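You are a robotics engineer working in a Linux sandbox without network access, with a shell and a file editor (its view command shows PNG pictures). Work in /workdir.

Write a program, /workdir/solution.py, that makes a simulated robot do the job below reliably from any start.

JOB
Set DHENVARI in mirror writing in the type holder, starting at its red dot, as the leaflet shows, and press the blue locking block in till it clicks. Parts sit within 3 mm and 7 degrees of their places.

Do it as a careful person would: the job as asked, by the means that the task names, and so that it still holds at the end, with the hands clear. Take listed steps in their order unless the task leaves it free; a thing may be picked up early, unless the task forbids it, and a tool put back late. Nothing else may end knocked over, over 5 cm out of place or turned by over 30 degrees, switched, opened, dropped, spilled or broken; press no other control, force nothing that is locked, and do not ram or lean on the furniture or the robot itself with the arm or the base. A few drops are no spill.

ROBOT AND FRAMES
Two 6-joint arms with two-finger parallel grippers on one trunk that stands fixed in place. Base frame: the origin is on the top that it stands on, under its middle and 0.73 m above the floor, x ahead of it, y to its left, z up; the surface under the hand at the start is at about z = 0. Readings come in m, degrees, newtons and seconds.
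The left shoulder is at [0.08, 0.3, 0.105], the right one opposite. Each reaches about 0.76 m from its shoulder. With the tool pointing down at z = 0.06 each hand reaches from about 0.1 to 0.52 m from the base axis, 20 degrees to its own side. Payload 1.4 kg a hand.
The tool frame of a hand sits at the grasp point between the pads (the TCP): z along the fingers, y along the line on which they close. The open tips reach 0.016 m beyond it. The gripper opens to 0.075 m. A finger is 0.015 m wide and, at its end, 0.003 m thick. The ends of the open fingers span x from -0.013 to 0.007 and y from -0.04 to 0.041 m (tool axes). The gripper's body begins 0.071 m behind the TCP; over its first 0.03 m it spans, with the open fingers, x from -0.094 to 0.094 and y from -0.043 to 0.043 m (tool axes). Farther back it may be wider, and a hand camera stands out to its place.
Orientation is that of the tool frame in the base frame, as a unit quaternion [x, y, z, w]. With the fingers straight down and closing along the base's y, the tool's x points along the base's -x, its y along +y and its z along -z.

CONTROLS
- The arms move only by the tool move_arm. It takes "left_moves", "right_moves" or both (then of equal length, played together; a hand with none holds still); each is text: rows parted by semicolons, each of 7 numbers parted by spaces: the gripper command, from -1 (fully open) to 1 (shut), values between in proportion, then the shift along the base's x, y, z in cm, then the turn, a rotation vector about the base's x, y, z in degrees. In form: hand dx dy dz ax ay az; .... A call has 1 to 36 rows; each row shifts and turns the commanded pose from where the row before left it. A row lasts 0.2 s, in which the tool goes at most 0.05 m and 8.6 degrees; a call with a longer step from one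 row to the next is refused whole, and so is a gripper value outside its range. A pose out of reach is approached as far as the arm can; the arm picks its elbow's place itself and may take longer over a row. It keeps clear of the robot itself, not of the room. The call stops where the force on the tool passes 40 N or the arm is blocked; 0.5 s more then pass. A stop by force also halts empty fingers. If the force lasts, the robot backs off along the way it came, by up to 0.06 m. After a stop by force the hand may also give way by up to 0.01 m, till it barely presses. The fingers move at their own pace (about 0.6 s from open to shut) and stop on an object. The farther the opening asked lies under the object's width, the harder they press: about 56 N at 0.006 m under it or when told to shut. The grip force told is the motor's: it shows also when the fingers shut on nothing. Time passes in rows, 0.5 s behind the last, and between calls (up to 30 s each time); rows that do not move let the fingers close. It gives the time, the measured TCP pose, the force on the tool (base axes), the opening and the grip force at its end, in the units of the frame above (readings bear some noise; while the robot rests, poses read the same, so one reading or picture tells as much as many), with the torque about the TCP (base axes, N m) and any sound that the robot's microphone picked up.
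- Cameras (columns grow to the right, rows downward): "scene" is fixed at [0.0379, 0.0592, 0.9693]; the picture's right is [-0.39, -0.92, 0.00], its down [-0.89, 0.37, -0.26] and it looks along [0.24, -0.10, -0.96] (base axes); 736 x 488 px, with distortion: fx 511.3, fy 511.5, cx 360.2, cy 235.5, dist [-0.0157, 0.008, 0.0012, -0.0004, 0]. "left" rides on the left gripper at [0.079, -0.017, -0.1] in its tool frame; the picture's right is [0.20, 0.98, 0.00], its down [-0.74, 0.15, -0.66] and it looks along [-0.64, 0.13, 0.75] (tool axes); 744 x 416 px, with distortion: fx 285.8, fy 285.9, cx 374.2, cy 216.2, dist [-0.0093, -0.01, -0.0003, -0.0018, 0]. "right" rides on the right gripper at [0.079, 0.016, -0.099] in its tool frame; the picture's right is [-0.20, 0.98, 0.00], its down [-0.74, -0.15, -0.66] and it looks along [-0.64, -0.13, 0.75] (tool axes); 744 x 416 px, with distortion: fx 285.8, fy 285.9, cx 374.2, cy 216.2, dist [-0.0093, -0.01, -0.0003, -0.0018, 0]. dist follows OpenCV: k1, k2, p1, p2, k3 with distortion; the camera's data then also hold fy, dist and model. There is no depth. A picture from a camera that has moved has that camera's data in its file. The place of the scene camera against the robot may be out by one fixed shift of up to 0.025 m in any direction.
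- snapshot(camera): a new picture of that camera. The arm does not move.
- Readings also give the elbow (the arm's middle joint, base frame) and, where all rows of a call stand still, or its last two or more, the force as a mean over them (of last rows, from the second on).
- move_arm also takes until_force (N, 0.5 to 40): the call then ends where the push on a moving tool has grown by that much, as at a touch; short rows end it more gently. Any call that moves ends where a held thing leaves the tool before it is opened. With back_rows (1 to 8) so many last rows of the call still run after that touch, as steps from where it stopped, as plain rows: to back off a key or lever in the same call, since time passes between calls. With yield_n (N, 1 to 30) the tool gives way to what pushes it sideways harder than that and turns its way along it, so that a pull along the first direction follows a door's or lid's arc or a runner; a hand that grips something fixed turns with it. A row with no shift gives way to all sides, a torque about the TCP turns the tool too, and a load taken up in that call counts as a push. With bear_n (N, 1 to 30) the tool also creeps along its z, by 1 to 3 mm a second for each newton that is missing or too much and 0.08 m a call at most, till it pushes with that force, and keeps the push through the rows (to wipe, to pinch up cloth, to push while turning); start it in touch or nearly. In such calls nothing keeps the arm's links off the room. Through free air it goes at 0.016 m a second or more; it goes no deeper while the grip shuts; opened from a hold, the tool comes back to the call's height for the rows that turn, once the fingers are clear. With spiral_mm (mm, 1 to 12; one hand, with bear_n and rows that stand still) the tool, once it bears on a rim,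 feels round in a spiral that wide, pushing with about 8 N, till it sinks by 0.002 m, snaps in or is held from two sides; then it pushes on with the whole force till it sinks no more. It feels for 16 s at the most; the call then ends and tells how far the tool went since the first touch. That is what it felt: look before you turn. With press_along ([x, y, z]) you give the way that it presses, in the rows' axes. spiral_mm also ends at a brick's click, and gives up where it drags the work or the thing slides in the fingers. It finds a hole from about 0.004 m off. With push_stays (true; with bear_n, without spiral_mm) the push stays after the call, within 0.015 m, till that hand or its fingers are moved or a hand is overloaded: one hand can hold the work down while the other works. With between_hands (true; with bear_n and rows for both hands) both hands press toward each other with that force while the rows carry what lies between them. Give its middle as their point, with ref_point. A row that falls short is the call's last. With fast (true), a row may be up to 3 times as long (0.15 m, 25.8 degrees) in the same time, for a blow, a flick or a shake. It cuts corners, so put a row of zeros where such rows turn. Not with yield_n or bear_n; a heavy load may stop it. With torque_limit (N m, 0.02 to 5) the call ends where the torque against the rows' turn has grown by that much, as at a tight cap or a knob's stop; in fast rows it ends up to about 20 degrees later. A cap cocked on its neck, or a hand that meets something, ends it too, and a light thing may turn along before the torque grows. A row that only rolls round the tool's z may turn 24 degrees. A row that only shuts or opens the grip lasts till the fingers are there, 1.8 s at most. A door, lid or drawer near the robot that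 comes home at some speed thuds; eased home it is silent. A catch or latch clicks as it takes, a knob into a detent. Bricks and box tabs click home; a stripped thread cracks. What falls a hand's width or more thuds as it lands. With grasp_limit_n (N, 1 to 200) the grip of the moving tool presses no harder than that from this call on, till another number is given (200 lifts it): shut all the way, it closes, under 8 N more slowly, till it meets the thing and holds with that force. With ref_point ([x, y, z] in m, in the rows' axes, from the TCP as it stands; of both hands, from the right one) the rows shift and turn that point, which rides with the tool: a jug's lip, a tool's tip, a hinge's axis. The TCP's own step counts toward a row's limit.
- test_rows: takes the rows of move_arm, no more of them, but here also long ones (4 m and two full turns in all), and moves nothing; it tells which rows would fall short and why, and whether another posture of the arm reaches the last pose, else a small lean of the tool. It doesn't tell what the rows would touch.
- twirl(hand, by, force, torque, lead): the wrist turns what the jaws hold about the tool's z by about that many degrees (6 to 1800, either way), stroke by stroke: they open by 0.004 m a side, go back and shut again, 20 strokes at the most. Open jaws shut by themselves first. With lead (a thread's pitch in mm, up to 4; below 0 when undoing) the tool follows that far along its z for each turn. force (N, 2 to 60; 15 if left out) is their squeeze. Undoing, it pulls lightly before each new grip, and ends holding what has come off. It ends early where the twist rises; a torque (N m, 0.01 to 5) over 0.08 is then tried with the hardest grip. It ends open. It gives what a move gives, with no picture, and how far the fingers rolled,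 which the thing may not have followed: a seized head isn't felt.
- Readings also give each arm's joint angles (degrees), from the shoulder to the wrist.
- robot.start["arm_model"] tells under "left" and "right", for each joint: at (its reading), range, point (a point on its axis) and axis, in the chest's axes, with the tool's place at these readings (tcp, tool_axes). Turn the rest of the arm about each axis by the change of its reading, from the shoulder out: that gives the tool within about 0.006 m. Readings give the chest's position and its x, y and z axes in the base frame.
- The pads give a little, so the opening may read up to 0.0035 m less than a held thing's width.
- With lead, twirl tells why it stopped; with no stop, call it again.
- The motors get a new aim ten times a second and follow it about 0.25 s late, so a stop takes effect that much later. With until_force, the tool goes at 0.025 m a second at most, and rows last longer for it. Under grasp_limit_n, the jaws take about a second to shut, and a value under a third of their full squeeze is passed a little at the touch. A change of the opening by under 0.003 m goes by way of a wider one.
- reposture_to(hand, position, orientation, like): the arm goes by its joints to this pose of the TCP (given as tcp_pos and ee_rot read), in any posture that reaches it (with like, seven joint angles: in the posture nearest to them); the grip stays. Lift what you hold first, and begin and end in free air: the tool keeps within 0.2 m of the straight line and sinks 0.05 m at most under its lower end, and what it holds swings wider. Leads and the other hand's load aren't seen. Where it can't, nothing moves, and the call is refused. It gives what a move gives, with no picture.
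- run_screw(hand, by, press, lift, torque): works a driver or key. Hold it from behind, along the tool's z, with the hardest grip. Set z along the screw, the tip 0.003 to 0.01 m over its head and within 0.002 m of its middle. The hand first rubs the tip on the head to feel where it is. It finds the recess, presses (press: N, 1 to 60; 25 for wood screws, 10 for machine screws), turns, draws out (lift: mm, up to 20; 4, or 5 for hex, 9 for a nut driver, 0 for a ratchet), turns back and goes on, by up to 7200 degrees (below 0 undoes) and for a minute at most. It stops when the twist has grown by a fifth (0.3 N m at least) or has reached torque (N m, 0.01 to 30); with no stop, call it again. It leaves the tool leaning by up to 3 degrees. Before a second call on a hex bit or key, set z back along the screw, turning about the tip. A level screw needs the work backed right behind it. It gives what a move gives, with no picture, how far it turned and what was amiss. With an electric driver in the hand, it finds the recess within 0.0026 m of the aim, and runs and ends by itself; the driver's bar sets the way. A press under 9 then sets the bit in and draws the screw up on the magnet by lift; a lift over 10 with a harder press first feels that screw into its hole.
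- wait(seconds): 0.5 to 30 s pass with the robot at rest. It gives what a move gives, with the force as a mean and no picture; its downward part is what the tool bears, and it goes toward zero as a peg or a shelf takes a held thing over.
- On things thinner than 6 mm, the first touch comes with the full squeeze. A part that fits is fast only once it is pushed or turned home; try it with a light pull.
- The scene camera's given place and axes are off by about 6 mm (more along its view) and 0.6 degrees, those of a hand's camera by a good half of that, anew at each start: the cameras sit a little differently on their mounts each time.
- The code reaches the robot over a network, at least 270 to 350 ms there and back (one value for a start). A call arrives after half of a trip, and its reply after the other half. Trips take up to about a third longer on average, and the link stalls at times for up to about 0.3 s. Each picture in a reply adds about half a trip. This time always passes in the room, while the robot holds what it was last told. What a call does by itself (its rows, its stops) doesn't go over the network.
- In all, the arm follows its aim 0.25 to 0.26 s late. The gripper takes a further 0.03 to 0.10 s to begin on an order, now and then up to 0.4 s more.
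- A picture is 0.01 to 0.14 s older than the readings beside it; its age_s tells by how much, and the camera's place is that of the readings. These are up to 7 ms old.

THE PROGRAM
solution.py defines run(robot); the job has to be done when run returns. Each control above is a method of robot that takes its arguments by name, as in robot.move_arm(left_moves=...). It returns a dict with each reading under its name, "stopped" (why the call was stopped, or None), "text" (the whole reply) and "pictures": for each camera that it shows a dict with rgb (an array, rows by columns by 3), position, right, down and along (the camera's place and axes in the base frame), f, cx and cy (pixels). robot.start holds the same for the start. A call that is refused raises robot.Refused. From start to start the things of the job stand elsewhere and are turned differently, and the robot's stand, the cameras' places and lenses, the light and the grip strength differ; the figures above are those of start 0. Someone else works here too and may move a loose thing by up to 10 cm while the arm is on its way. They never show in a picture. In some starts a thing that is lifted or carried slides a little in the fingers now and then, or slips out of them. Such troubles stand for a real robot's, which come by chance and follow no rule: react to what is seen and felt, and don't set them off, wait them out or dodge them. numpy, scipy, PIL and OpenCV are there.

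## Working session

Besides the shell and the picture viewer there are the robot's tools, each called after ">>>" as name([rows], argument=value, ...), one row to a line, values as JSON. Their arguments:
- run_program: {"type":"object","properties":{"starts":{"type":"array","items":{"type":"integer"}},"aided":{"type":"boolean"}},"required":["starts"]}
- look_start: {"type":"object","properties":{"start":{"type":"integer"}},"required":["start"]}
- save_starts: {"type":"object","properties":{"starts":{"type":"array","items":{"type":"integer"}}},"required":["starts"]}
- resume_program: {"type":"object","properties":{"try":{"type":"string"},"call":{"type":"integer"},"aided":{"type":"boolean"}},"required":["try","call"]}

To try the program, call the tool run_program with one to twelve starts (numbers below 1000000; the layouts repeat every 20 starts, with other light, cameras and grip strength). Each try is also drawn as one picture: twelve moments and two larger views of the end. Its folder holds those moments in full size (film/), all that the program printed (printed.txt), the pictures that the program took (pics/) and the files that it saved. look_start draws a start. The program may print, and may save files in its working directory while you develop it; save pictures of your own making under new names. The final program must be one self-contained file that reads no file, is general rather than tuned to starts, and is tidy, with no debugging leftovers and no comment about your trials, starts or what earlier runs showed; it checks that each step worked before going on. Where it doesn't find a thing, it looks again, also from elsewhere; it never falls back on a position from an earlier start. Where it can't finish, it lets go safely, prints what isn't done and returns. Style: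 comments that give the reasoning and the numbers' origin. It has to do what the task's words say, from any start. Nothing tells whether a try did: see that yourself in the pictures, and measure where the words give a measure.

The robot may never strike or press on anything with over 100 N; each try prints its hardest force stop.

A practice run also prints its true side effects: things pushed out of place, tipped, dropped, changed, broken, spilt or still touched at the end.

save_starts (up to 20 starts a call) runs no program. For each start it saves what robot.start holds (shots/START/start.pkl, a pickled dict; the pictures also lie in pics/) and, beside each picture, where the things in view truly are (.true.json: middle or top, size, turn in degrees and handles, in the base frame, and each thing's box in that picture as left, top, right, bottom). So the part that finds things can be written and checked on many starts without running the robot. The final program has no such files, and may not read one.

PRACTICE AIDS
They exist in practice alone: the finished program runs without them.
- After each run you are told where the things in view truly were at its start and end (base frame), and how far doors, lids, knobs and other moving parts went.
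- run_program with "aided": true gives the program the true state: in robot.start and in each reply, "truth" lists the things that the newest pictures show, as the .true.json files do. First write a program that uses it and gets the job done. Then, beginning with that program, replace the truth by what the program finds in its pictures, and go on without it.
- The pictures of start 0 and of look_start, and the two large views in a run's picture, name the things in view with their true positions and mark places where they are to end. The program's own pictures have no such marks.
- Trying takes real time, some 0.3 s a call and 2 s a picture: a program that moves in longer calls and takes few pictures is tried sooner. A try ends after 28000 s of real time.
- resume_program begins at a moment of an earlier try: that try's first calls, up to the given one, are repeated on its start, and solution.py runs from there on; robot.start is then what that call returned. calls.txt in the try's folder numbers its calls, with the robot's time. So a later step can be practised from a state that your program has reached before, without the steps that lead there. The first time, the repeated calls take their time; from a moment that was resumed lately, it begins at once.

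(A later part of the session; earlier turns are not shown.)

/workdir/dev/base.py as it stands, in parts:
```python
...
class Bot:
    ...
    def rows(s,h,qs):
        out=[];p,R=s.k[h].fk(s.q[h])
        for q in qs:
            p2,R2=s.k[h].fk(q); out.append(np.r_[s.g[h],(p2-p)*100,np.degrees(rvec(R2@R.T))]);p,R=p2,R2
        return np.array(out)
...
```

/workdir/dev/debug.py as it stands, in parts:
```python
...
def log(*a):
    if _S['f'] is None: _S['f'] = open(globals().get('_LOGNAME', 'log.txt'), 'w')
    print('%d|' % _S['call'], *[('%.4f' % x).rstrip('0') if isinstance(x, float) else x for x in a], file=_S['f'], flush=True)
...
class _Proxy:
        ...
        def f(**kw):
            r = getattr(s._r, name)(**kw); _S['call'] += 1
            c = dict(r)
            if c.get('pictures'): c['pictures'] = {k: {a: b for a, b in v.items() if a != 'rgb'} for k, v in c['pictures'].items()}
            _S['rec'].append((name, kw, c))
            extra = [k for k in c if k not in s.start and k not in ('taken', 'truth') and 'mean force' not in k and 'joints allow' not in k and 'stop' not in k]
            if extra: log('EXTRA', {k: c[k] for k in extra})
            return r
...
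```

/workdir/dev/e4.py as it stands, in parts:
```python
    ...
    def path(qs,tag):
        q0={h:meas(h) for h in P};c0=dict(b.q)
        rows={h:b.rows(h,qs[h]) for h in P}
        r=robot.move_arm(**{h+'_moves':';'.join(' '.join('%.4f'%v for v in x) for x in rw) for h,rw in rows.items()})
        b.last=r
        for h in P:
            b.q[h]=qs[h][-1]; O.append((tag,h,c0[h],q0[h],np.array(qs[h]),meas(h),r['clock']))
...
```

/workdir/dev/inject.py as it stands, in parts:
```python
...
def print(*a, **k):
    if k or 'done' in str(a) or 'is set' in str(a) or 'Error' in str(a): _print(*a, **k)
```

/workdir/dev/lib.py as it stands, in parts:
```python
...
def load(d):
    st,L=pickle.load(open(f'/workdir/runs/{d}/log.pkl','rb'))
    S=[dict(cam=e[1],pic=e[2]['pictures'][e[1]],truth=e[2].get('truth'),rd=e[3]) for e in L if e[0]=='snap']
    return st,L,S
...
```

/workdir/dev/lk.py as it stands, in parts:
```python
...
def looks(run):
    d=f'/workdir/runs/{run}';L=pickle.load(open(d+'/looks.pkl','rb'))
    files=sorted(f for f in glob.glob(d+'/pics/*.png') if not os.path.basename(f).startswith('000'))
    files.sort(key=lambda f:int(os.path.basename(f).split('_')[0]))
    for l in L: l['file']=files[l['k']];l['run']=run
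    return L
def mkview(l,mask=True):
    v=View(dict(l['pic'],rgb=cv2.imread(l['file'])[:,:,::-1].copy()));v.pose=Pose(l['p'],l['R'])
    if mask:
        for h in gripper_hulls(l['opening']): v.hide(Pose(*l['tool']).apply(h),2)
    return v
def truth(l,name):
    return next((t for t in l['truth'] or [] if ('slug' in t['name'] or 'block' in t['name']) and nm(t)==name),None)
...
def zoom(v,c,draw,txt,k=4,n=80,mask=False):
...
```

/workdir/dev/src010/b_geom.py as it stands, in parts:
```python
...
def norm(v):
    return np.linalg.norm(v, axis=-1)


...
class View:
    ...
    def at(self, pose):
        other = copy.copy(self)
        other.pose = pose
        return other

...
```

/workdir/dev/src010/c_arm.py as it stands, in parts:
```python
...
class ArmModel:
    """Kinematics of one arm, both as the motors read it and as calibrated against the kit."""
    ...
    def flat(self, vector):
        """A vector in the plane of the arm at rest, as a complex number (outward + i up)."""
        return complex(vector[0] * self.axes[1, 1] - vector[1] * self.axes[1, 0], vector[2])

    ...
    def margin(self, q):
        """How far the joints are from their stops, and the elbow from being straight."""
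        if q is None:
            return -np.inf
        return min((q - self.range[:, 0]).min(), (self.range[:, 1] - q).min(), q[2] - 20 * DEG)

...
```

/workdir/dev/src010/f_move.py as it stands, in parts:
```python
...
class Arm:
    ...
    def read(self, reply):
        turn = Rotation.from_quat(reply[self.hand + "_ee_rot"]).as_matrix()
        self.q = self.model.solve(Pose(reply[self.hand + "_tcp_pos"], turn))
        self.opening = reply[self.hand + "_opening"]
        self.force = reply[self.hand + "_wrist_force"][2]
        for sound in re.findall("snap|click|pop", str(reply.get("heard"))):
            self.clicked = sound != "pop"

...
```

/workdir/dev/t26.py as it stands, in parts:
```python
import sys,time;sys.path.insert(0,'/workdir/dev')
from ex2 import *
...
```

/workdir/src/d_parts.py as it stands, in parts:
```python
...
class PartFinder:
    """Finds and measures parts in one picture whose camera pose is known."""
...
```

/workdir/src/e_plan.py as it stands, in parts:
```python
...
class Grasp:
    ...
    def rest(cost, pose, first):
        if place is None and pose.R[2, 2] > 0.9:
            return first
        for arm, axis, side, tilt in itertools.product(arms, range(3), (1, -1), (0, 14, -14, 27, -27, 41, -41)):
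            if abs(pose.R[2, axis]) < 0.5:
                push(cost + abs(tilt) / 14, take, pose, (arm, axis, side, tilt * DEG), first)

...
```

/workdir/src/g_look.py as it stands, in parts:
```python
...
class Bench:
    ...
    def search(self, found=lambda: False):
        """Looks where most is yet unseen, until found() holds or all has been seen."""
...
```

```bash
cd /workdir && python - <<'E'
import pickle,numpy as np,re
for run,calls in (('012_start1033',(549,613,614,714,716,914)),('011_start1013',(370,371,676))):
    st,rec=pickle.load(open(f'/workdir/runs/{run}/rec.pkl','rb'));L=open(f'runs/{run}/log.txt').read().splitlines()
    for c in calls:
        n,kw,r=rec[c-1]
        if n!='move_arm': continue
        h='left' if 'left_moves' in kw else 'right'
        print(run[-4:],c,h,kw.get('fast'),r[h+'_joint angles'],[r[k][:150] for k in r if 'reach' in k],[re.search(r'off \[[^\]]*\]',l)[0] for l in L if l.startswith(f'{c}| play')])
    if run.endswith('33'):
        for c in (716,914):
            kw=rec[c-1][1];rows=np.array([x.split() for x in next(v for k,v in kw.items() if 'moves' in k).split(';')],float)
            print(c,np.linalg.norm(rows[:,1:4],axis=1).round(1),np.linalg.norm(rows[:,4:],axis=1).round(0))
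        print(rec[913][2]['text'][:700])
E
```

```text
1033 549 right None [92.7, -19.4, 0.0, 151.2, 53.4, 128.9, -82.4] ["row 3 (row 3: the arm would meet the robot's body; short by 0.008 m and 0.0 degrees)"] ['off [-0.5  0.9 35.5  0.9  0.7 -0.8]']
1033 613 left None [93.8, -21.1, 0.0, 147.9, 60.5, 127.4, -85.5] ["row 2 (row 2: the arm would meet the robot's body; short by 0.013 m and 0.0 degrees)"] ['off [-1.   0.3 30.3  0.2  1.   0.8]']
1033 614 left None [93.7, -21.1, 0.0, 148.0, 60.3, 127.4, -85.5] ["row 1 (row 1: the arm would meet the robot's body; short by 0.008 m and 0.0 degrees)"] ['off [-1.2  0.5 49.6  0.2  1.   0.8]']
1033 714 left True [80.9, -15.0, 0.0, 139.3, 52.2, 127.5, -102.9] [] ['off [-4.5  7.6  9.1  0.8  1.5  0.7]']
1033 716 left None [80.5, -11.8, 0.0, 150.4, 38.4, 128.1, -103.3] [] ['off [-4.8 23.6 17.8  1.8  1.2  0.4]']
1033 914 right True [4.2, 25.6, 0.0, 66.7, 87.4, 89.5, 1.0] ['row 20 (row 20: joint 4 at its end (1 is at the shoulder); short by 0.008 m and 1.0 degrees)'] ['off [203.9 -57.2  17.6  26.2  -3.5 -88.2]']
716 [0.1 1.5 1.5 1.5 0.4 0.4 0.3 0.5 0.4 0.4 0.3 0.2 0.2 0.1] [0. 0. 0. 0. 0. 0. 1. 3. 2. 2. 2. 1. 1. 0.]
914 [1.1 2.3 2.4 0.  0.3 0.8 1.4 1.9 2.4 2.7 3.1 3.3 3.4 3.4 3.3 3.1 2.8 2.4
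 2.  1.5 0.9 0.3 0.2 0.6 1.  1.3 1.6 1.9 2.  2.1 2.2 2.1 1.9 1.7 1.5 1.2] [ 0.  0.  0.  0.  1.  2.  3.  4.  5.  5.  6.  6.  6.  6.  6.  6.  5.  5.
  4.  3.  2.  1.  1.  2.  3.  4.  5.  6.  7.  8.  9.  9. 10. 10. 10. 10.]
clock: 2584.3
left_tcp_pos: [0.4326, 0.3785, 0.2451]
left_ee_rot: [-0.222, 0.955, 0.057, 0.185]
left_wrist_force: [-2.0, -0.7, -2.2]
left_ft_torque: [-0.02, 0.04, -0.02]
left_opening: 0.0745
left_gripper_force: 0.0
left_joint angles: [-10.3, 22.5, 0.0, 48.7, 87.6, 97.4, 14.5]
left_elbow: [0.1805, 0.3195, 0.3488]
right_tcp_pos: [0.3975, -0.2731, 0.1525]
right_ee_rot: [-0.027, 1.0, 0.004, 0.003]
right_wrist_force: [-9.3, 1.2, -5.3]
right_ft_torque: [-0.09, -0.03, -0.01]
right_opening: 0.019
right_gripper_force: 52.9
right_joint angles: [4.2, 25.6, 0.0, 66.7, 87.4, 89.5, 1.0]
right_elbow: [0.1917, -0.2911, 0.3467]
right hand out of reach, approached as far as the arm can: row 20 (row 20: joint 
1013 370 right None [92.5, -22.3, 0.0, 148.2, 58.9, 128.2, -84.1] ["row 2 (row 2: the arm would meet the robot's body; short by 0.011 m and 0.0 degrees)"] ['off [-0.3  0.9 33.5  0.5  0.6 -0.3]']
1013 371 right None [92.5, -22.3, 0.0, 148.5, 58.6, 128.2, -84.1] ["row 1 (row 1: the arm would meet the robot's body; short by 0.01 m and 0.0 degrees)"] ['off [-0.1  0.3 52.3  0.5  0.6 -0.3]']
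1013 676 right None [60.6, 37.6, 0.0, 56.7, 87.2, 88.1, 76.2] ['row 3 (row 3: joint 4 at its end (1 is at the shoulder); short by 0.022 m and 0.0 degrees)'] ['off [60.5  3.2  4.6  0.5 -1.  -0.3]']
```

```bash
cd /workdir && sed -n 100,125p src/c_arm.py && cat > dev/t27.py <<'E'
import sys;sys.path.insert(0,'/workdir/dev')
import lk
from lk import *
st=pickle.load(open('runs/012_start1033/rec.pkl','rb'))[0];m=ArmModel(st,'right')
up,fo=m.flat(m.points[2]-m.points[1]),m.flat(m.points[3]-m.points[2])
print('straight',np.degrees(m.rest[2]+np.angle(fo/up)),abs(up),abs(fo))
for run,calls in (('012_start1035',(245,275)),('012_start1028',(246,275))):
    L=[l for l in looks(run) if calls[0]<=l['call']];name='A' if '35' in run else 'R'
    L=[l for l in L if truth(l,name) and norm(np.array(truth(l,name)['centre'])-l['org']-l['p'])<0.19][:8]
    ims=[]
    for l in L:
        v=mkview(l);f=PartFinder(v);c=np.array(truth(l,name)['centre'])-l['org'];a=zoom(v,c,None,str(l['call']),k=1,n=140)
        w=v.at(v.pose);w.rgb=np.repeat((f.brass*255).astype(np.uint8)[...,None],3,2);ims.append(np.vstack([a,zoom(w,c,None,'',k=1,n=140)]))
    ims+=[np.zeros_like(ims[0])]*(8-len(ims));globals().setdefault('rows',[]).append(np.hstack(ims))
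cv2.imwrite('v/a.png',np.vstack(rows))
E
python dev/t27.py
```

```text
    def true_pose(self, q):
        return self.true_base() * self.read_pose(self.bent(q))

    def true_solve(self, pose, with_sag=True):
        """Motor angles that truly put the tool at this pose in the kit's frame, or None."""
        bent = self.solve(self.true_base().inverse() * pose)
        if bent is None:
            return None
        q = bent - self.errors[OFFSETS]
        return q + bent - self.bent(q) if with_sag else q

    def camera(self, q):
        """The camera's pose in the kit's frame, and its rates with the arm's errors (6 x 24)."""
        base, torques = self.true_base(), self.gravity_torques(q)
        tool, axes, points = self.chain(q + self.errors[OFFSETS] + self.errors[SAG] * torques)
        tool, axes, points = base * tool, axes @ base.R.T, base.apply(points)
        camera = tool * self.true_mount()
        rates = np.zeros((6, len(self.errors)))
        rates[:, OFFSETS] = np.vstack([np.cross(axes, camera.p - points).T, axes.T])
        rates[:, SAG] = rates[:, OFFSETS] * torques
        rates[:, BASE] = np.eye(6)
        rates[:3, BASE][:, 3:] = -cross_matrix(camera.p - base.apply(self.points[0]))
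        rates[:, MOUNT] = np.kron(np.eye(2), tool.R)
        return camera, rates

    def calibrate(self):
straight 13.772725101887373 0.2639964569330708 0.25218997296947265
```

View /workdir/v/a.png

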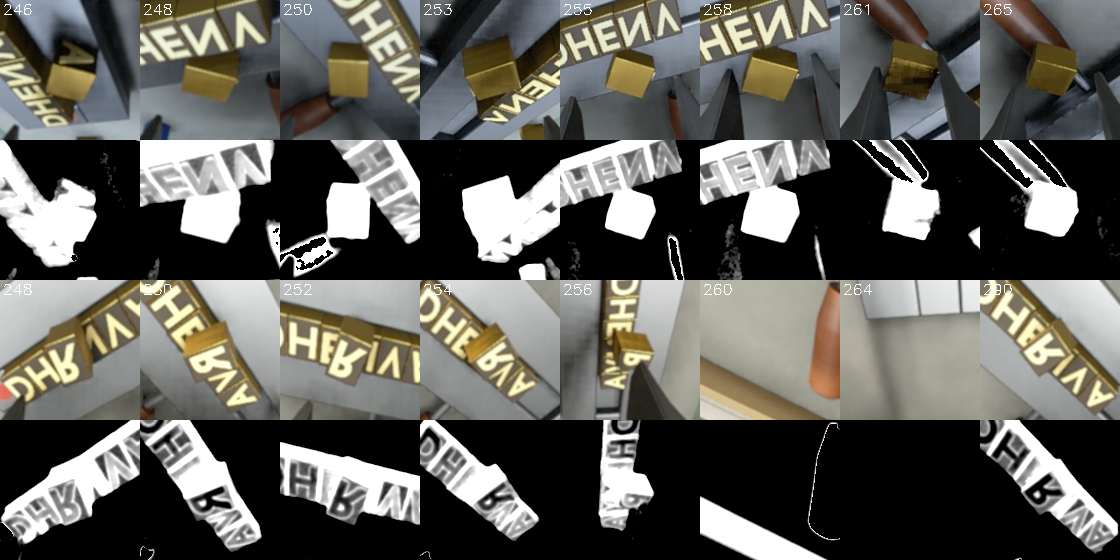

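```bash
cd /workdir; wc -l src/*; cat src/a_head.py src/b_geom.py src/c_arm.py
```

```text
    28 src/a_head.py
   280 src/b_geom.py
   162 src/c_arm.py
   409 src/d_parts.py
   265 src/e_plan.py
   168 src/f_move.py
   307 src/g_look.py
   321 src/h_job.py
  1940 total
import contextlib
import copy
import heapq
import itertools
import re

import cv2
import numpy as np
from scipy.spatial.transform import Rotation

MM = 0.001
DEG = np.pi / 180
UP = np.array([0.0, 0.0, 1.0])
HANDS = ("left", "right")

# ------------------------------------------------------------------------------- the kit
# All planning is done in the kit's frame: origin on the table under the middle of the slot,
# x toward the handle, y away from the red dot. Sizes are measured on the kit itself.
HOLDER_TOP = 34 * MM
HOLDER_HALF = (40 * MM, 86.5 * MM)
SLOT_HALF = (10.7 * MM, 64.5 * MM)
SLOT_FLOOR = 24 * MM
RED_DOT = np.array([0.0, -75.5 * MM, HOLDER_TOP])
BOARD_TOP = 12 * MM
BOARD_X = (-90 * MM, 170 * MM)
BOARD_HALF_Y = 360 * MM
RAIL_X = 162 * MM
RAIL_TOP = 36 * MM


# ------------------------------------------------------------------------------- geometry
def rot(vector):
    return cv2.Rodrigues(np.asarray(vector, float))[0]


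def rot_z(angle):
    return rot([0, 0, angle])


def rotvec(matrix):
    return Rotation.from_matrix(matrix).as_rotvec()


def cross_matrix(v):
    return np.array([[0, -v[2], v[1]], [v[2], 0, -v[0]], [-v[1], v[0], 0]])


def norm(v):
    return np.linalg.norm(v, axis=-1)


def levelling(direction, goal):
    """The least rotation that turns one unit vector into another."""
    axis = np.cross(direction, goal)
    return rot(axis * np.arctan2(norm(axis), np.dot(direction, goal)) / max(norm(axis), 1e-9))


class Pose:
    """A rigid frame: position p and axes R (as columns)."""

    def __init__(self, p=(0, 0, 0), R=None):
        self.p = np.array(p, float)
        self.R = np.eye(3) if R is None else np.array(R, float)

    def __mul__(self, other):
        return Pose(self.p + self.R @ other.p, self.R @ other.R)

    def inverse(self):
        return Pose(-self.R.T @ self.p, self.R.T)

    def apply(self, points):
        return np.asarray(points) @ self.R.T + self.p

    def shifted(self, by):
        return Pose(self.p + by, self.R)

    def moved(self, twist):
        """Shifted by twist[:3] and turned about its own origin by twist[3:] (outer axes)."""
        return Pose(self.p + twist[:3], rot(twist[3:]) @ self.R)

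    def minus(self, other):
        """The twist that moves other onto this pose."""
        return np.r_[self.p - other.p, rotvec(self.R @ other.R.T)]


def pointing_down(yaw, tilt=0.0):
    """Tool axes: fingers down, the camera on the side opposite to yaw, raised by tilt."""
    return rot_z(yaw) @ np.diag([-1.0, 1.0, -1.0]) @ rot([0, tilt, 0])


def corners(size):
    return np.array(list(itertools.product((-0.5, 0.5), repeat=3))) * size


def sample(image, pixels):
    """Bilinear values of an image at an array of (column, row) places."""
    flat = pixels.reshape(-1, 2).astype(np.float32)
    count = len(flat)
    grid = np.pad(flat, ((0, -count % 1024), (0, 0))).reshape(-1, 1024, 2)
    values = cv2.remap(image, grid, None, cv2.INTER_LINEAR, borderMode=cv2.BORDER_REPLICATE)
    return values.reshape((-1,) + image.shape[2:])[:count].reshape(pixels.shape[:-1] + image.shape[2:])


# ------------------------------------------------------------------------------- pictures
# Sections through a finger in tool axes: z, x from, x to, thickness (from its outline in the
# hand cameras' pictures). The width of its pad and the body behind follow the data sheet.
FINGER_SECTIONS = np.array([(16, -5, 3, 2), (10, -12.5, 4, 3.5), (0, -13.5, 6, 6), (-30, -40, 7, 16),
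                            (-52, -80, 7, 27), (-66, -90, 7, 27)]) * MM
BODY_BOX = np.array([(-94, 2), (-46, 46), (-101, -68)]) * MM


def gripper_hulls(opening):
    """Corner points (tool axes) of the two fingers and of the body."""
    fingers = [np.array([(x, side * (opening / 2 + y), z) for z, x0, x1, thick in FINGER_SECTIONS
                         for x in (x0, x1) for y in (0, thick)]) for side in (-1, 1)]
    return fingers + [np.array(list(itertools.product(*BODY_BOX)))]


class View:
    """One picture with its lens and the camera's pose (x right, y down, z along the view)."""

    def __init__(self, picture):
        self.rgb = np.asarray(picture["rgb"])
        self.focal = np.array([picture["f"], picture.get("fy", picture["f"])])
        self.middle = np.array([picture["cx"], picture["cy"]])
        self.dist = np.array(picture.get("dist", np.zeros(5)), float)
        axes = np.array([picture["right"], picture["down"], picture["along"]]).T
        self.pose = Pose(picture["position"], Rotation.from_matrix(axes).as_matrix())
        self.free = np.ones(self.rgb.shape[:2], np.float32)   # 0 where the gripper hides the view

    def at(self, pose):
        other = copy.copy(self)
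        other.pose = pose
        return other

    def log_colour(self, offset=16):
        """Logarithms make contrasts independent of the light; the offset tames dark grain."""
        return np.log(self.rgb.astype(np.float32) + offset)

    def project(self, points):
        local = (np.asarray(points) - self.pose.p) @ self.pose.R
        depth = np.maximum(local[..., 2], 1e-3)
        x, y = local[..., 0] / depth, local[..., 1] / depth
        r2 = np.minimum(x * x + y * y, 2.6)   # the lens model holds only out to the corners
        k1, k2, p1, p2 = self.dist[:4]
        radial = 1 + k1 * r2 + k2 * r2 * r2
        bent = np.stack([x * radial + 2 * p1 * x * y + p2 * (r2 + 2 * x * x),
                         y * radial + p1 * (r2 + 2 * y * y) + 2 * p2 * x * y], -1)
        return np.clip(bent * self.focal + self.middle, -4000, 4000)

    def rays(self, pixels):
        pixels = np.asarray(pixels, float)
        scaled = ((pixels - self.middle) / self.focal).reshape(-1, 1, 2)
        flat = cv2.undistortPoints(scaled, np.eye(3), self.dist).reshape(pixels.shape)
        return np.concatenate([flat, np.ones(pixels.shape[:-1] + (1,))], -1) @ self.pose.R.T

    def on_plane(self, pixels, height):
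        """Where the pixels' rays meet a level plane (very far off for rays that rise)."""
        rays = self.rays(pixels)
        return self.pose.p + rays * ((height - self.pose.p[2]) / np.minimum(rays[..., 2:], -1e-3))

    def sees(self, points, margin=3):
        pixels = self.project(points)
        size = np.array(self.rgb.shape[1::-1])
        inside = ((pixels >= margin) & (pixels <= size - 1 - margin)).all(-1)
        ahead = (np.asarray(points) - self.pose.p) @ self.pose.R[:, 2] > 0.02
        return inside & ahead & (sample(self.free, pixels) > 0.5)

    def hide(self, points, grow=0):
        """Marks the outline of a convex thing as hidden."""
        hull = cv2.convexHull(np.round(self.project(points)).astype(np.int32))
        cv2.fillConvexPoly(self.free, hull, 0)
        if grow:
            cv2.polylines(self.free, [hull], True, 0, 2 * grow)

    def pixel_rates(self, points):
        """How the points' pixels change with a twist of the camera: (points, 2, 6)."""
        step = 1e-4
        here = self.project(points)
        return np.stack([self.at(self.pose.moved(step * unit)).project(points) - here
                         for unit in np.eye(6)], -1) / step


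def find_red_dots(view):
    """Pixels of round, pure red spots (the handle is browner and long)."""
    red, green, blue = np.moveaxis(view.rgb.astype(np.float32), -1, 0)
    mask = (red > 1.35 * green) & (red > 50) & (np.abs(green - blue) < 0.15 * red)
    mask = cv2.morphologyEx(mask.astype(np.uint8), cv2.MORPH_OPEN, np.ones((3, 3)))
    count, labels, stats, centres = cv2.connectedComponentsWithStats(mask)
    dots = []
    for i in range(1, count):
        if 15 < stats[i, cv2.CC_STAT_AREA] < 1500:
            outline = view.on_plane(np.argwhere(labels == i)[:, ::-1], HOLDER_TOP)[:, :2]
            # A disc's radius is twice the spread of its points; the dot's is 5.5 mm.
            radii = 2 * np.sqrt(np.maximum(np.linalg.eigvalsh(np.cov(outline.T)), 0))
            if radii[0] > 3.8 * MM and radii[1] < 7.2 * MM:
                dots.append(centres[i])
    return dots


def kit_edges(camera):
    """The kit's straight edges that a camera at this place can see: (from, to)."""
    hx, hy = HOLDER_HALF
    sx, sy = SLOT_HALF
    edges = []
    for s in (-1, 1):
        edges += [((s * hx, -hy, HOLDER_TOP), (s * hx, hy, HOLDER_TOP)),
                  ((-hx, s * hy, HOLDER_TOP), (hx, s * hy, HOLDER_TOP)),
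                  ((s * sx, -hy, HOLDER_TOP), (s * sx, hy, HOLDER_TOP)),
                  ((-sx, s * sy, HOLDER_TOP), (sx, s * sy, HOLDER_TOP)),
                  ((BOARD_X[0], s * BOARD_HALF_Y, BOARD_TOP), (RAIL_X, s * BOARD_HALF_Y, BOARD_TOP))]
        if s * camera[0] > hx + 0.02:
            edges.append(((s * hx, -hy, BOARD_TOP), (s * hx, hy, BOARD_TOP)))
        if s * camera[1] > hy + 0.02:
            edges.append(((-hx, s * hy, BOARD_TOP), (hx, s * hy, BOARD_TOP)))
    along_y = [(BOARD_X[0], BOARD_TOP), (BOARD_X[1], RAIL_TOP)]
    if camera[0] < RAIL_X - 0.02:
        along_y += [(RAIL_X, BOARD_TOP), (RAIL_X, RAIL_TOP)]
    edges += [((x, -BOARD_HALF_Y, z), (x, BOARD_HALF_Y, z)) for x, z in along_y]
    return np.array(edges)


def edge_pieces(view, edges, length):
    """Cuts edges into visible pieces of about that many pixels: middles, normals, edge numbers."""
    middles, normals, owners = [], [], []
    for number, (start, end) in enumerate(edges):
        points = np.linspace(start, end, 200)
        pixels = view.project(points)
        seen = view.sees(points, 6) & (norm(points - view.pose.p) < 0.45)
        steps = norm(np.diff(pixels, axis=0)) * (seen[1:] & seen[:-1])
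        way = np.cumsum(steps)
        count = int(way[-1] / length)
        for i in np.searchsorted(way, (np.arange(count) + 0.5) * way[-1] / max(count, 1)):
            along = (pixels[i + 1] - pixels[i]) / steps[i]
            middles.append(points[i])
            normals.append((-along[1], along[0]))
            owners.append(number)
    return np.reshape(middles, (-1, 3)), np.reshape(normals, (-1, 2)), np.array(owners, int)


def edge_peaks(view, image, pixels, normals, reach, length=12, keep=5):
    """Offsets along the normals, and strengths (0 to 1), of the best edges near the pixels.

    The blurred square of the gradient peaks on steps and on the middle of thin seams alike."""
    offsets = np.arange(-reach - 3, reach + 3.01, 0.5)
    along = np.linspace(-length / 2, length / 2, 7)[:, None] * normals[:, None, ::-1] * (1, -1)
    across = pixels[:, None] + offsets[:, None] * normals[:, None]
    profile = sample(image, across[:, :, None] + along[:, None]).mean(2)
    energy = (np.gradient(profile, 0.5, axis=1) ** 2).mean(-1).astype(np.float32)
    energy = np.sqrt(cv2.GaussianBlur(energy, (13, 1), 2.2))
    before, here, after = energy[:, :-2], energy[:, 1:-1], energy[:, 2:]
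    size = np.array(view.rgb.shape[1::-1])
    usable = (sample(view.free, across) > 0.5) & ((across > 1) & (across < size - 2)).all(-1)
    peak = (here > before) & (here >= after) & (np.abs(offsets[1:-1]) <= reach) & usable[:, 1:-1]
    # Grain gives gradients near 0.006 a pixel, the faintest true edges about 0.03.
    strength = np.where(peak, here ** 2 / (here ** 2 + 0.025 ** 2), 0)
    place = offsets[1:-1] + 0.25 * (after - before) / np.maximum(2 * here - before - after, 1e-9)
    best = np.argsort(-here * peak, axis=1)[:, :keep]
    return np.take_along_axis(place, best, 1), np.take_along_axis(strength, best, 1)


def match_edges(rates, offsets, strengths, starts, prior_mean, prior_info, widths):
    """Fits several guesses to the edge peaks by soft assignment with a narrowing window.

    Returns the best guess, its score, and each piece's weight and matched offset."""
    x = np.array(starts, float)
    for width in widths:
        miss = offsets - (x @ rates.T)[:, :, None]
        vote = strengths * np.exp(-0.5 * (miss / width) ** 2)
        total = vote.sum(-1)
        weight = total / (total + 0.15) / width ** 2
        target = (vote * offsets).sum(-1) / (total + 1e-9)
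        info = (weight[:, None] * rates.T) @ rates + prior_info
        x = np.linalg.solve(info, ((weight * target) @ rates + prior_info @ prior_mean)[..., None])[..., 0]
    off_prior = x - prior_mean
    scores = vote.max(-1).sum(-1) - 0.5 * ((off_prior @ prior_info) * off_prior).sum(-1)
    best = np.argmax(scores)
    return x[best], scores[best], weight[best] * widths[-1] ** 2, target[best]


def fit_kit(view, covariance):
    """Finds the camera's pose from the kit's edges, given a guess with this covariance.

    Returns the pose, the information matrix of the edges alone, the pose's offset that they
    ask for (as information vector) and the share of the edges that matched; or None."""
    image, guess = view.log_colour(), view.pose
    prior_info = np.linalg.inv(covariance)
    random = np.random.default_rng(0)
    for stage in range(3):
        points, normals, owners = edge_pieces(view, kit_edges(view.pose.p), 14)
        if len(points) < 12:
            return None
        rates = np.einsum("ni,nij->nj", normals, view.pixel_rates(points))
        spread = np.sqrt(np.percentile(((rates @ covariance) * rates).sum(1), 80))
        reach = (np.clip(3.5 * spread, 5, 45), 5, 3)[stage]
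        offsets, strengths = edge_peaks(view, image, view.project(points), normals, reach,
                                        keep=int(3 + reach / 6))
        starts, widths = np.zeros((1, 6)), [1.2, 1.0, 0.8, 0.8, 0.8]
        if stage == 0:
            starts = random.multivariate_normal(np.zeros(6), covariance, int(np.clip(25 * spread, 20, 400)))
            widths = np.geomspace(np.clip(spread / 2, 1.5, 5), 1.2, 12)
        twist, _, weight, target = match_edges(rates, offsets, strengths, starts,
                                               guess.minus(view.pose), prior_info, widths)
        view = view.at(view.pose.moved(twist))
    # The pieces of one edge share its errors (bevels, glints), so they count as about four.
    shared = weight / (1 + np.bincount(owners, weight)[owners] / 4) / 0.5 ** 2
    info = (shared * rates.T) @ rates
    return view.pose, info, (shared * (target - rates @ twist)) @ rates, weight.mean()


# ------------------------------------------------------------------------------- arm model
JOINTS = [0, 1, 3, 4, 5, 6]            # the third entry of the robot's lists is no joint
LINK_MASSES = np.array([1.2, 1.0, 0.45, 0.4, 0.8])   # rough; only the sag's shape rests on them
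# What is not known of an arm, as slices of one vector, and how large it may be (data sheet).
OFFSETS, SAG, BASE, MOUNT = slice(0, 6), slice(6, 12), slice(12, 18), slice(18, 24)
ERROR_SIZES = np.r_[np.array([1, 1, 1, 2.5, 1.5, 2.5]) * DEG, np.array([0.01, 0.15, 0.2, 0.8, 0.8, 0.01]) * DEG,
                    np.array([15, 15, 5]) * MM, np.array([0.25, 0.4, 1.5]) * DEG, [3.5 * MM] * 3, [0.35 * DEG] * 3]
# What one picture's camera pose may differ from the calibrated model (play in the gears).
PLAY = np.diag(np.r_[[0.6 * MM] * 3, [0.2 * DEG] * 3] ** 2)


class ArmModel:
    """Kinematics of one arm, both as the motors read it and as calibrated against the kit."""

    def __init__(self, start, hand):
        model = start["arm_model"][hand]
        chest = Pose(start["chest position"], np.array(start["chest axes"]).T)
        axes = np.array(model["axis"])[JOINTS] @ chest.R.T
        # The arms mirror each other; here every joint counts as the right arm's does.
        signs = np.sign(axes[range(6), [2, 1, 1, 1, 0, 2]]) * (1, 1, 1, 1, -1, -1)
        self.axes = axes * (signs / norm(axes))[:, None]
        self.points = chest.apply(np.array(model["point"])[JOINTS])
        self.rest = np.radians(model["at"])[JOINTS] * signs
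        self.range = np.sort(np.radians(model["range"])[JOINTS] * signs[:, None])
        self.tool = chest * Pose(model["tcp"], Rotation.from_matrix(np.array(model["tool_axes"]).T).as_matrix())
        # Where the last two axes meet, in tool axes.
        self.centre = self.tool.inverse().apply(self.points[5] + self.axes[5] * ((self.points[4] - self.points[5]) @ self.axes[5]))
        self.mount = self.tool.inverse() * View(start["pictures"][hand]).pose
        self.base = Pose()                # first guess of the robot's frame in the kit's frame
        self.errors = np.zeros(len(ERROR_SIZES))
        self.covariance = np.diag(ERROR_SIZES ** 2)
        self.sightings = []               # (joint angles, camera pose, information, pull)
        self.mount_sighting = (np.zeros((6, 6)), np.zeros(6))

    def chain(self, q):
        """The tool's pose, and each joint's axis and point, in the robot's frame."""
        R, p = np.eye(3), np.zeros(3)
        axes, points = np.empty((6, 3)), np.empty((6, 3))
        for j, angle in enumerate(q - self.rest):
            axes[j], points[j] = R @ self.axes[j], R @ self.points[j] + p
            R = R @ rot(self.axes[j] * angle)
            p = points[j] - R @ self.points[j]
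        return Pose(p, R) * self.tool, axes, points

    def read_pose(self, q):
        return self.chain(q)[0]

    def flat(self, vector):
        """A vector in the plane of the arm at rest, as a complex number (outward + i up)."""
        return complex(vector[0] * self.axes[1, 1] - vector[1] * self.axes[1, 0], vector[2])

    def solve(self, pose):
        """Joint angles at which the motors read this pose (elbow up), or None."""
        across, (foot, shoulder, elbow, wrist) = self.axes[1], self.points[:4]
        centre = pose.apply(self.centre) - foot
        swing = np.angle(complex(self.flat(centre).real, centre @ across))
        axes = rot_z(-swing) @ pose.R @ self.tool.R.T   # how the hand is turned from its rest
        roll_axis = axes @ self.axes[5]
        pitch = self.flat(roll_axis) / self.flat(self.axes[5])
        pitch /= abs(pitch)
        reach = (complex(norm(centre[:2]), centre[2]) + pitch * self.flat(wrist - self.tool.apply(self.centre))
                 - self.flat(shoulder - foot))
        upper, fore = self.flat(elbow - shoulder), self.flat(wrist - elbow)
        cosine = (abs(reach) ** 2 + abs(upper) ** 2 - abs(fore) ** 2) / (2 * abs(reach * upper))
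        if abs(cosine) >= 1:
            return None
        raised = reach * abs(upper / reach) * np.exp(1j * np.arccos(cosine))
        slopes = -np.angle([raised / upper, (reach - raised) / fore, pitch])
        sideways = np.arcsin(self.axes[5] @ across) - np.arcsin(np.clip(roll_axis @ across, -1, 1))
        unrolled = rot(across * slopes[2]) @ rot(self.axes[4] * sideways)
        rolled = unrolled.T @ axes @ self.axes[4]
        roll = np.arctan2(rolled @ cross_matrix(self.axes[5]) @ self.axes[4], rolled @ self.axes[4])
        return self.rest + (swing, slopes[0], slopes[1] - slopes[0], slopes[2] - slopes[1], sideways, roll)

    def margin(self, q):
        """How far the joints are from their stops, and the elbow from being straight."""
        if q is None:
            return -np.inf
        return min((q - self.range[:, 0]).min(), (self.range[:, 1] - q).min(), q[2] - 20 * DEG)

    def gravity_torques(self, q):
        tool, axes, points = self.chain(q)
        centres = np.vstack([(points[1:5] + points[2:6]) / 2, tool.apply([-0.04, 0, -0.09])])
        beyond = np.triu(np.ones((6, 6)))[:, 1:] * LINK_MASSES
        levers = beyond @ centres - beyond.sum(1)[:, None] * points
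        return -9.81 * (levers[:, 1] * axes[:, 0] - levers[:, 0] * axes[:, 1])

    def true_base(self):
        """The robot's frame in the kit's frame; its error turns about the shoulder."""
        return (self.base * Pose(self.points[0])).moved(self.errors[BASE]) * Pose(-self.points[0])

    def true_mount(self):
        return self.mount.moved(self.errors[MOUNT])

    def bent(self, q):
        return q + self.errors[OFFSETS] + self.errors[SAG] * self.gravity_torques(q)

    def true_pose(self, q):
        return self.true_base() * self.read_pose(self.bent(q))

    def true_solve(self, pose, with_sag=True):
        """Motor angles that truly put the tool at this pose in the kit's frame, or None."""
        bent = self.solve(self.true_base().inverse() * pose)
        if bent is None:
            return None
        q = bent - self.errors[OFFSETS]
        return q + bent - self.bent(q) if with_sag else q

    def camera(self, q):
        """The camera's pose in the kit's frame, and its rates with the arm's errors (6 x 24)."""
        base, torques = self.true_base(), self.gravity_torques(q)
        tool, axes, points = self.chain(q + self.errors[OFFSETS] + self.errors[SAG] * torques)
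        tool, axes, points = base * tool, axes @ base.R.T, base.apply(points)
        camera = tool * self.true_mount()
        rates = np.zeros((6, len(self.errors)))
        rates[:, OFFSETS] = np.vstack([np.cross(axes, camera.p - points).T, axes.T])
        rates[:, SAG] = rates[:, OFFSETS] * torques
        rates[:, BASE] = np.eye(6)
        rates[:3, BASE][:, 3:] = -cross_matrix(camera.p - base.apply(self.points[0]))
        rates[:, MOUNT] = np.kron(np.eye(2), tool.R)
        return camera, rates

    def calibrate(self):
        """Least-squares estimate of the arm's errors from all its sightings of the kit."""
        for _ in range(2):
            info = np.diag(ERROR_SIZES ** -2.0)
            pull = -info @ self.errors
            info[MOUNT, MOUNT] += self.mount_sighting[0]
            pull[MOUNT] += self.mount_sighting[1] - self.mount_sighting[0] @ self.errors[MOUNT]
            for q, seen, seen_info, seen_pull in self.sightings:
                camera, rates = self.camera(q)
                soften = np.linalg.inv(np.eye(6) + seen_info @ PLAY)
                info += rates.T @ soften @ seen_info @ rates
                pull += rates.T @ soften @ (seen_info @ seen.minus(camera) + seen_pull)
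            self.covariance = np.linalg.inv(info)
            self.errors = self.errors + self.covariance @ pull

    def sight_fingertips(self, views, opening):
        """Fixes the camera's place on the hand by where the open fingertips show."""
        # Over several pictures the ground is bright somewhere, while the fingers stay black.
        greys = [view.rgb.mean(-1) for view in views]
        grey = np.percentile([g / np.median(g) for g in greys], 75, axis=0).astype(np.float32)
        view = views[0].at(self.true_mount())
        tips = np.array([(4 * MM, side * (opening / 2 + 2.1 * MM), 15.3 * MM) for side in (-1, 1)])
        misses = []
        for pixel in view.project(tips):
            window = cv2.resize(cv2.getRectSubPix(grey, (61, 61), tuple(pixel)), None, fx=4, fy=4,
                                interpolation=cv2.INTER_CUBIC)
            dark = window < np.percentile(window, [3, 60]) @ (0.6, 0.4)
            _, labels, stats, _ = cv2.connectedComponentsWithStats(dark.astype(np.uint8))
            finger = np.argwhere(labels == 1 + np.argmax(stats[1:, cv2.CC_STAT_AREA]))
            apex = finger[finger[:, 0] < finger[:, 0].min() + 12].mean(0)[::-1]
            misses += list((apex + 0.5) / 4 - 30.5)
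        rates = view.pixel_rates(tips).reshape(4, 6)
        spread = rates @ self.covariance[MOUNT, MOUNT] @ rates.T + np.eye(4)
        if misses @ np.linalg.solve(spread, misses) > 25:
            return False
        self.mount_sighting = (rates.T @ rates / 0.7 ** 2, rates.T @ (misses + rates @ self.errors[MOUNT]) / 0.7 ** 2)
        self.calibrate()
        return True
```

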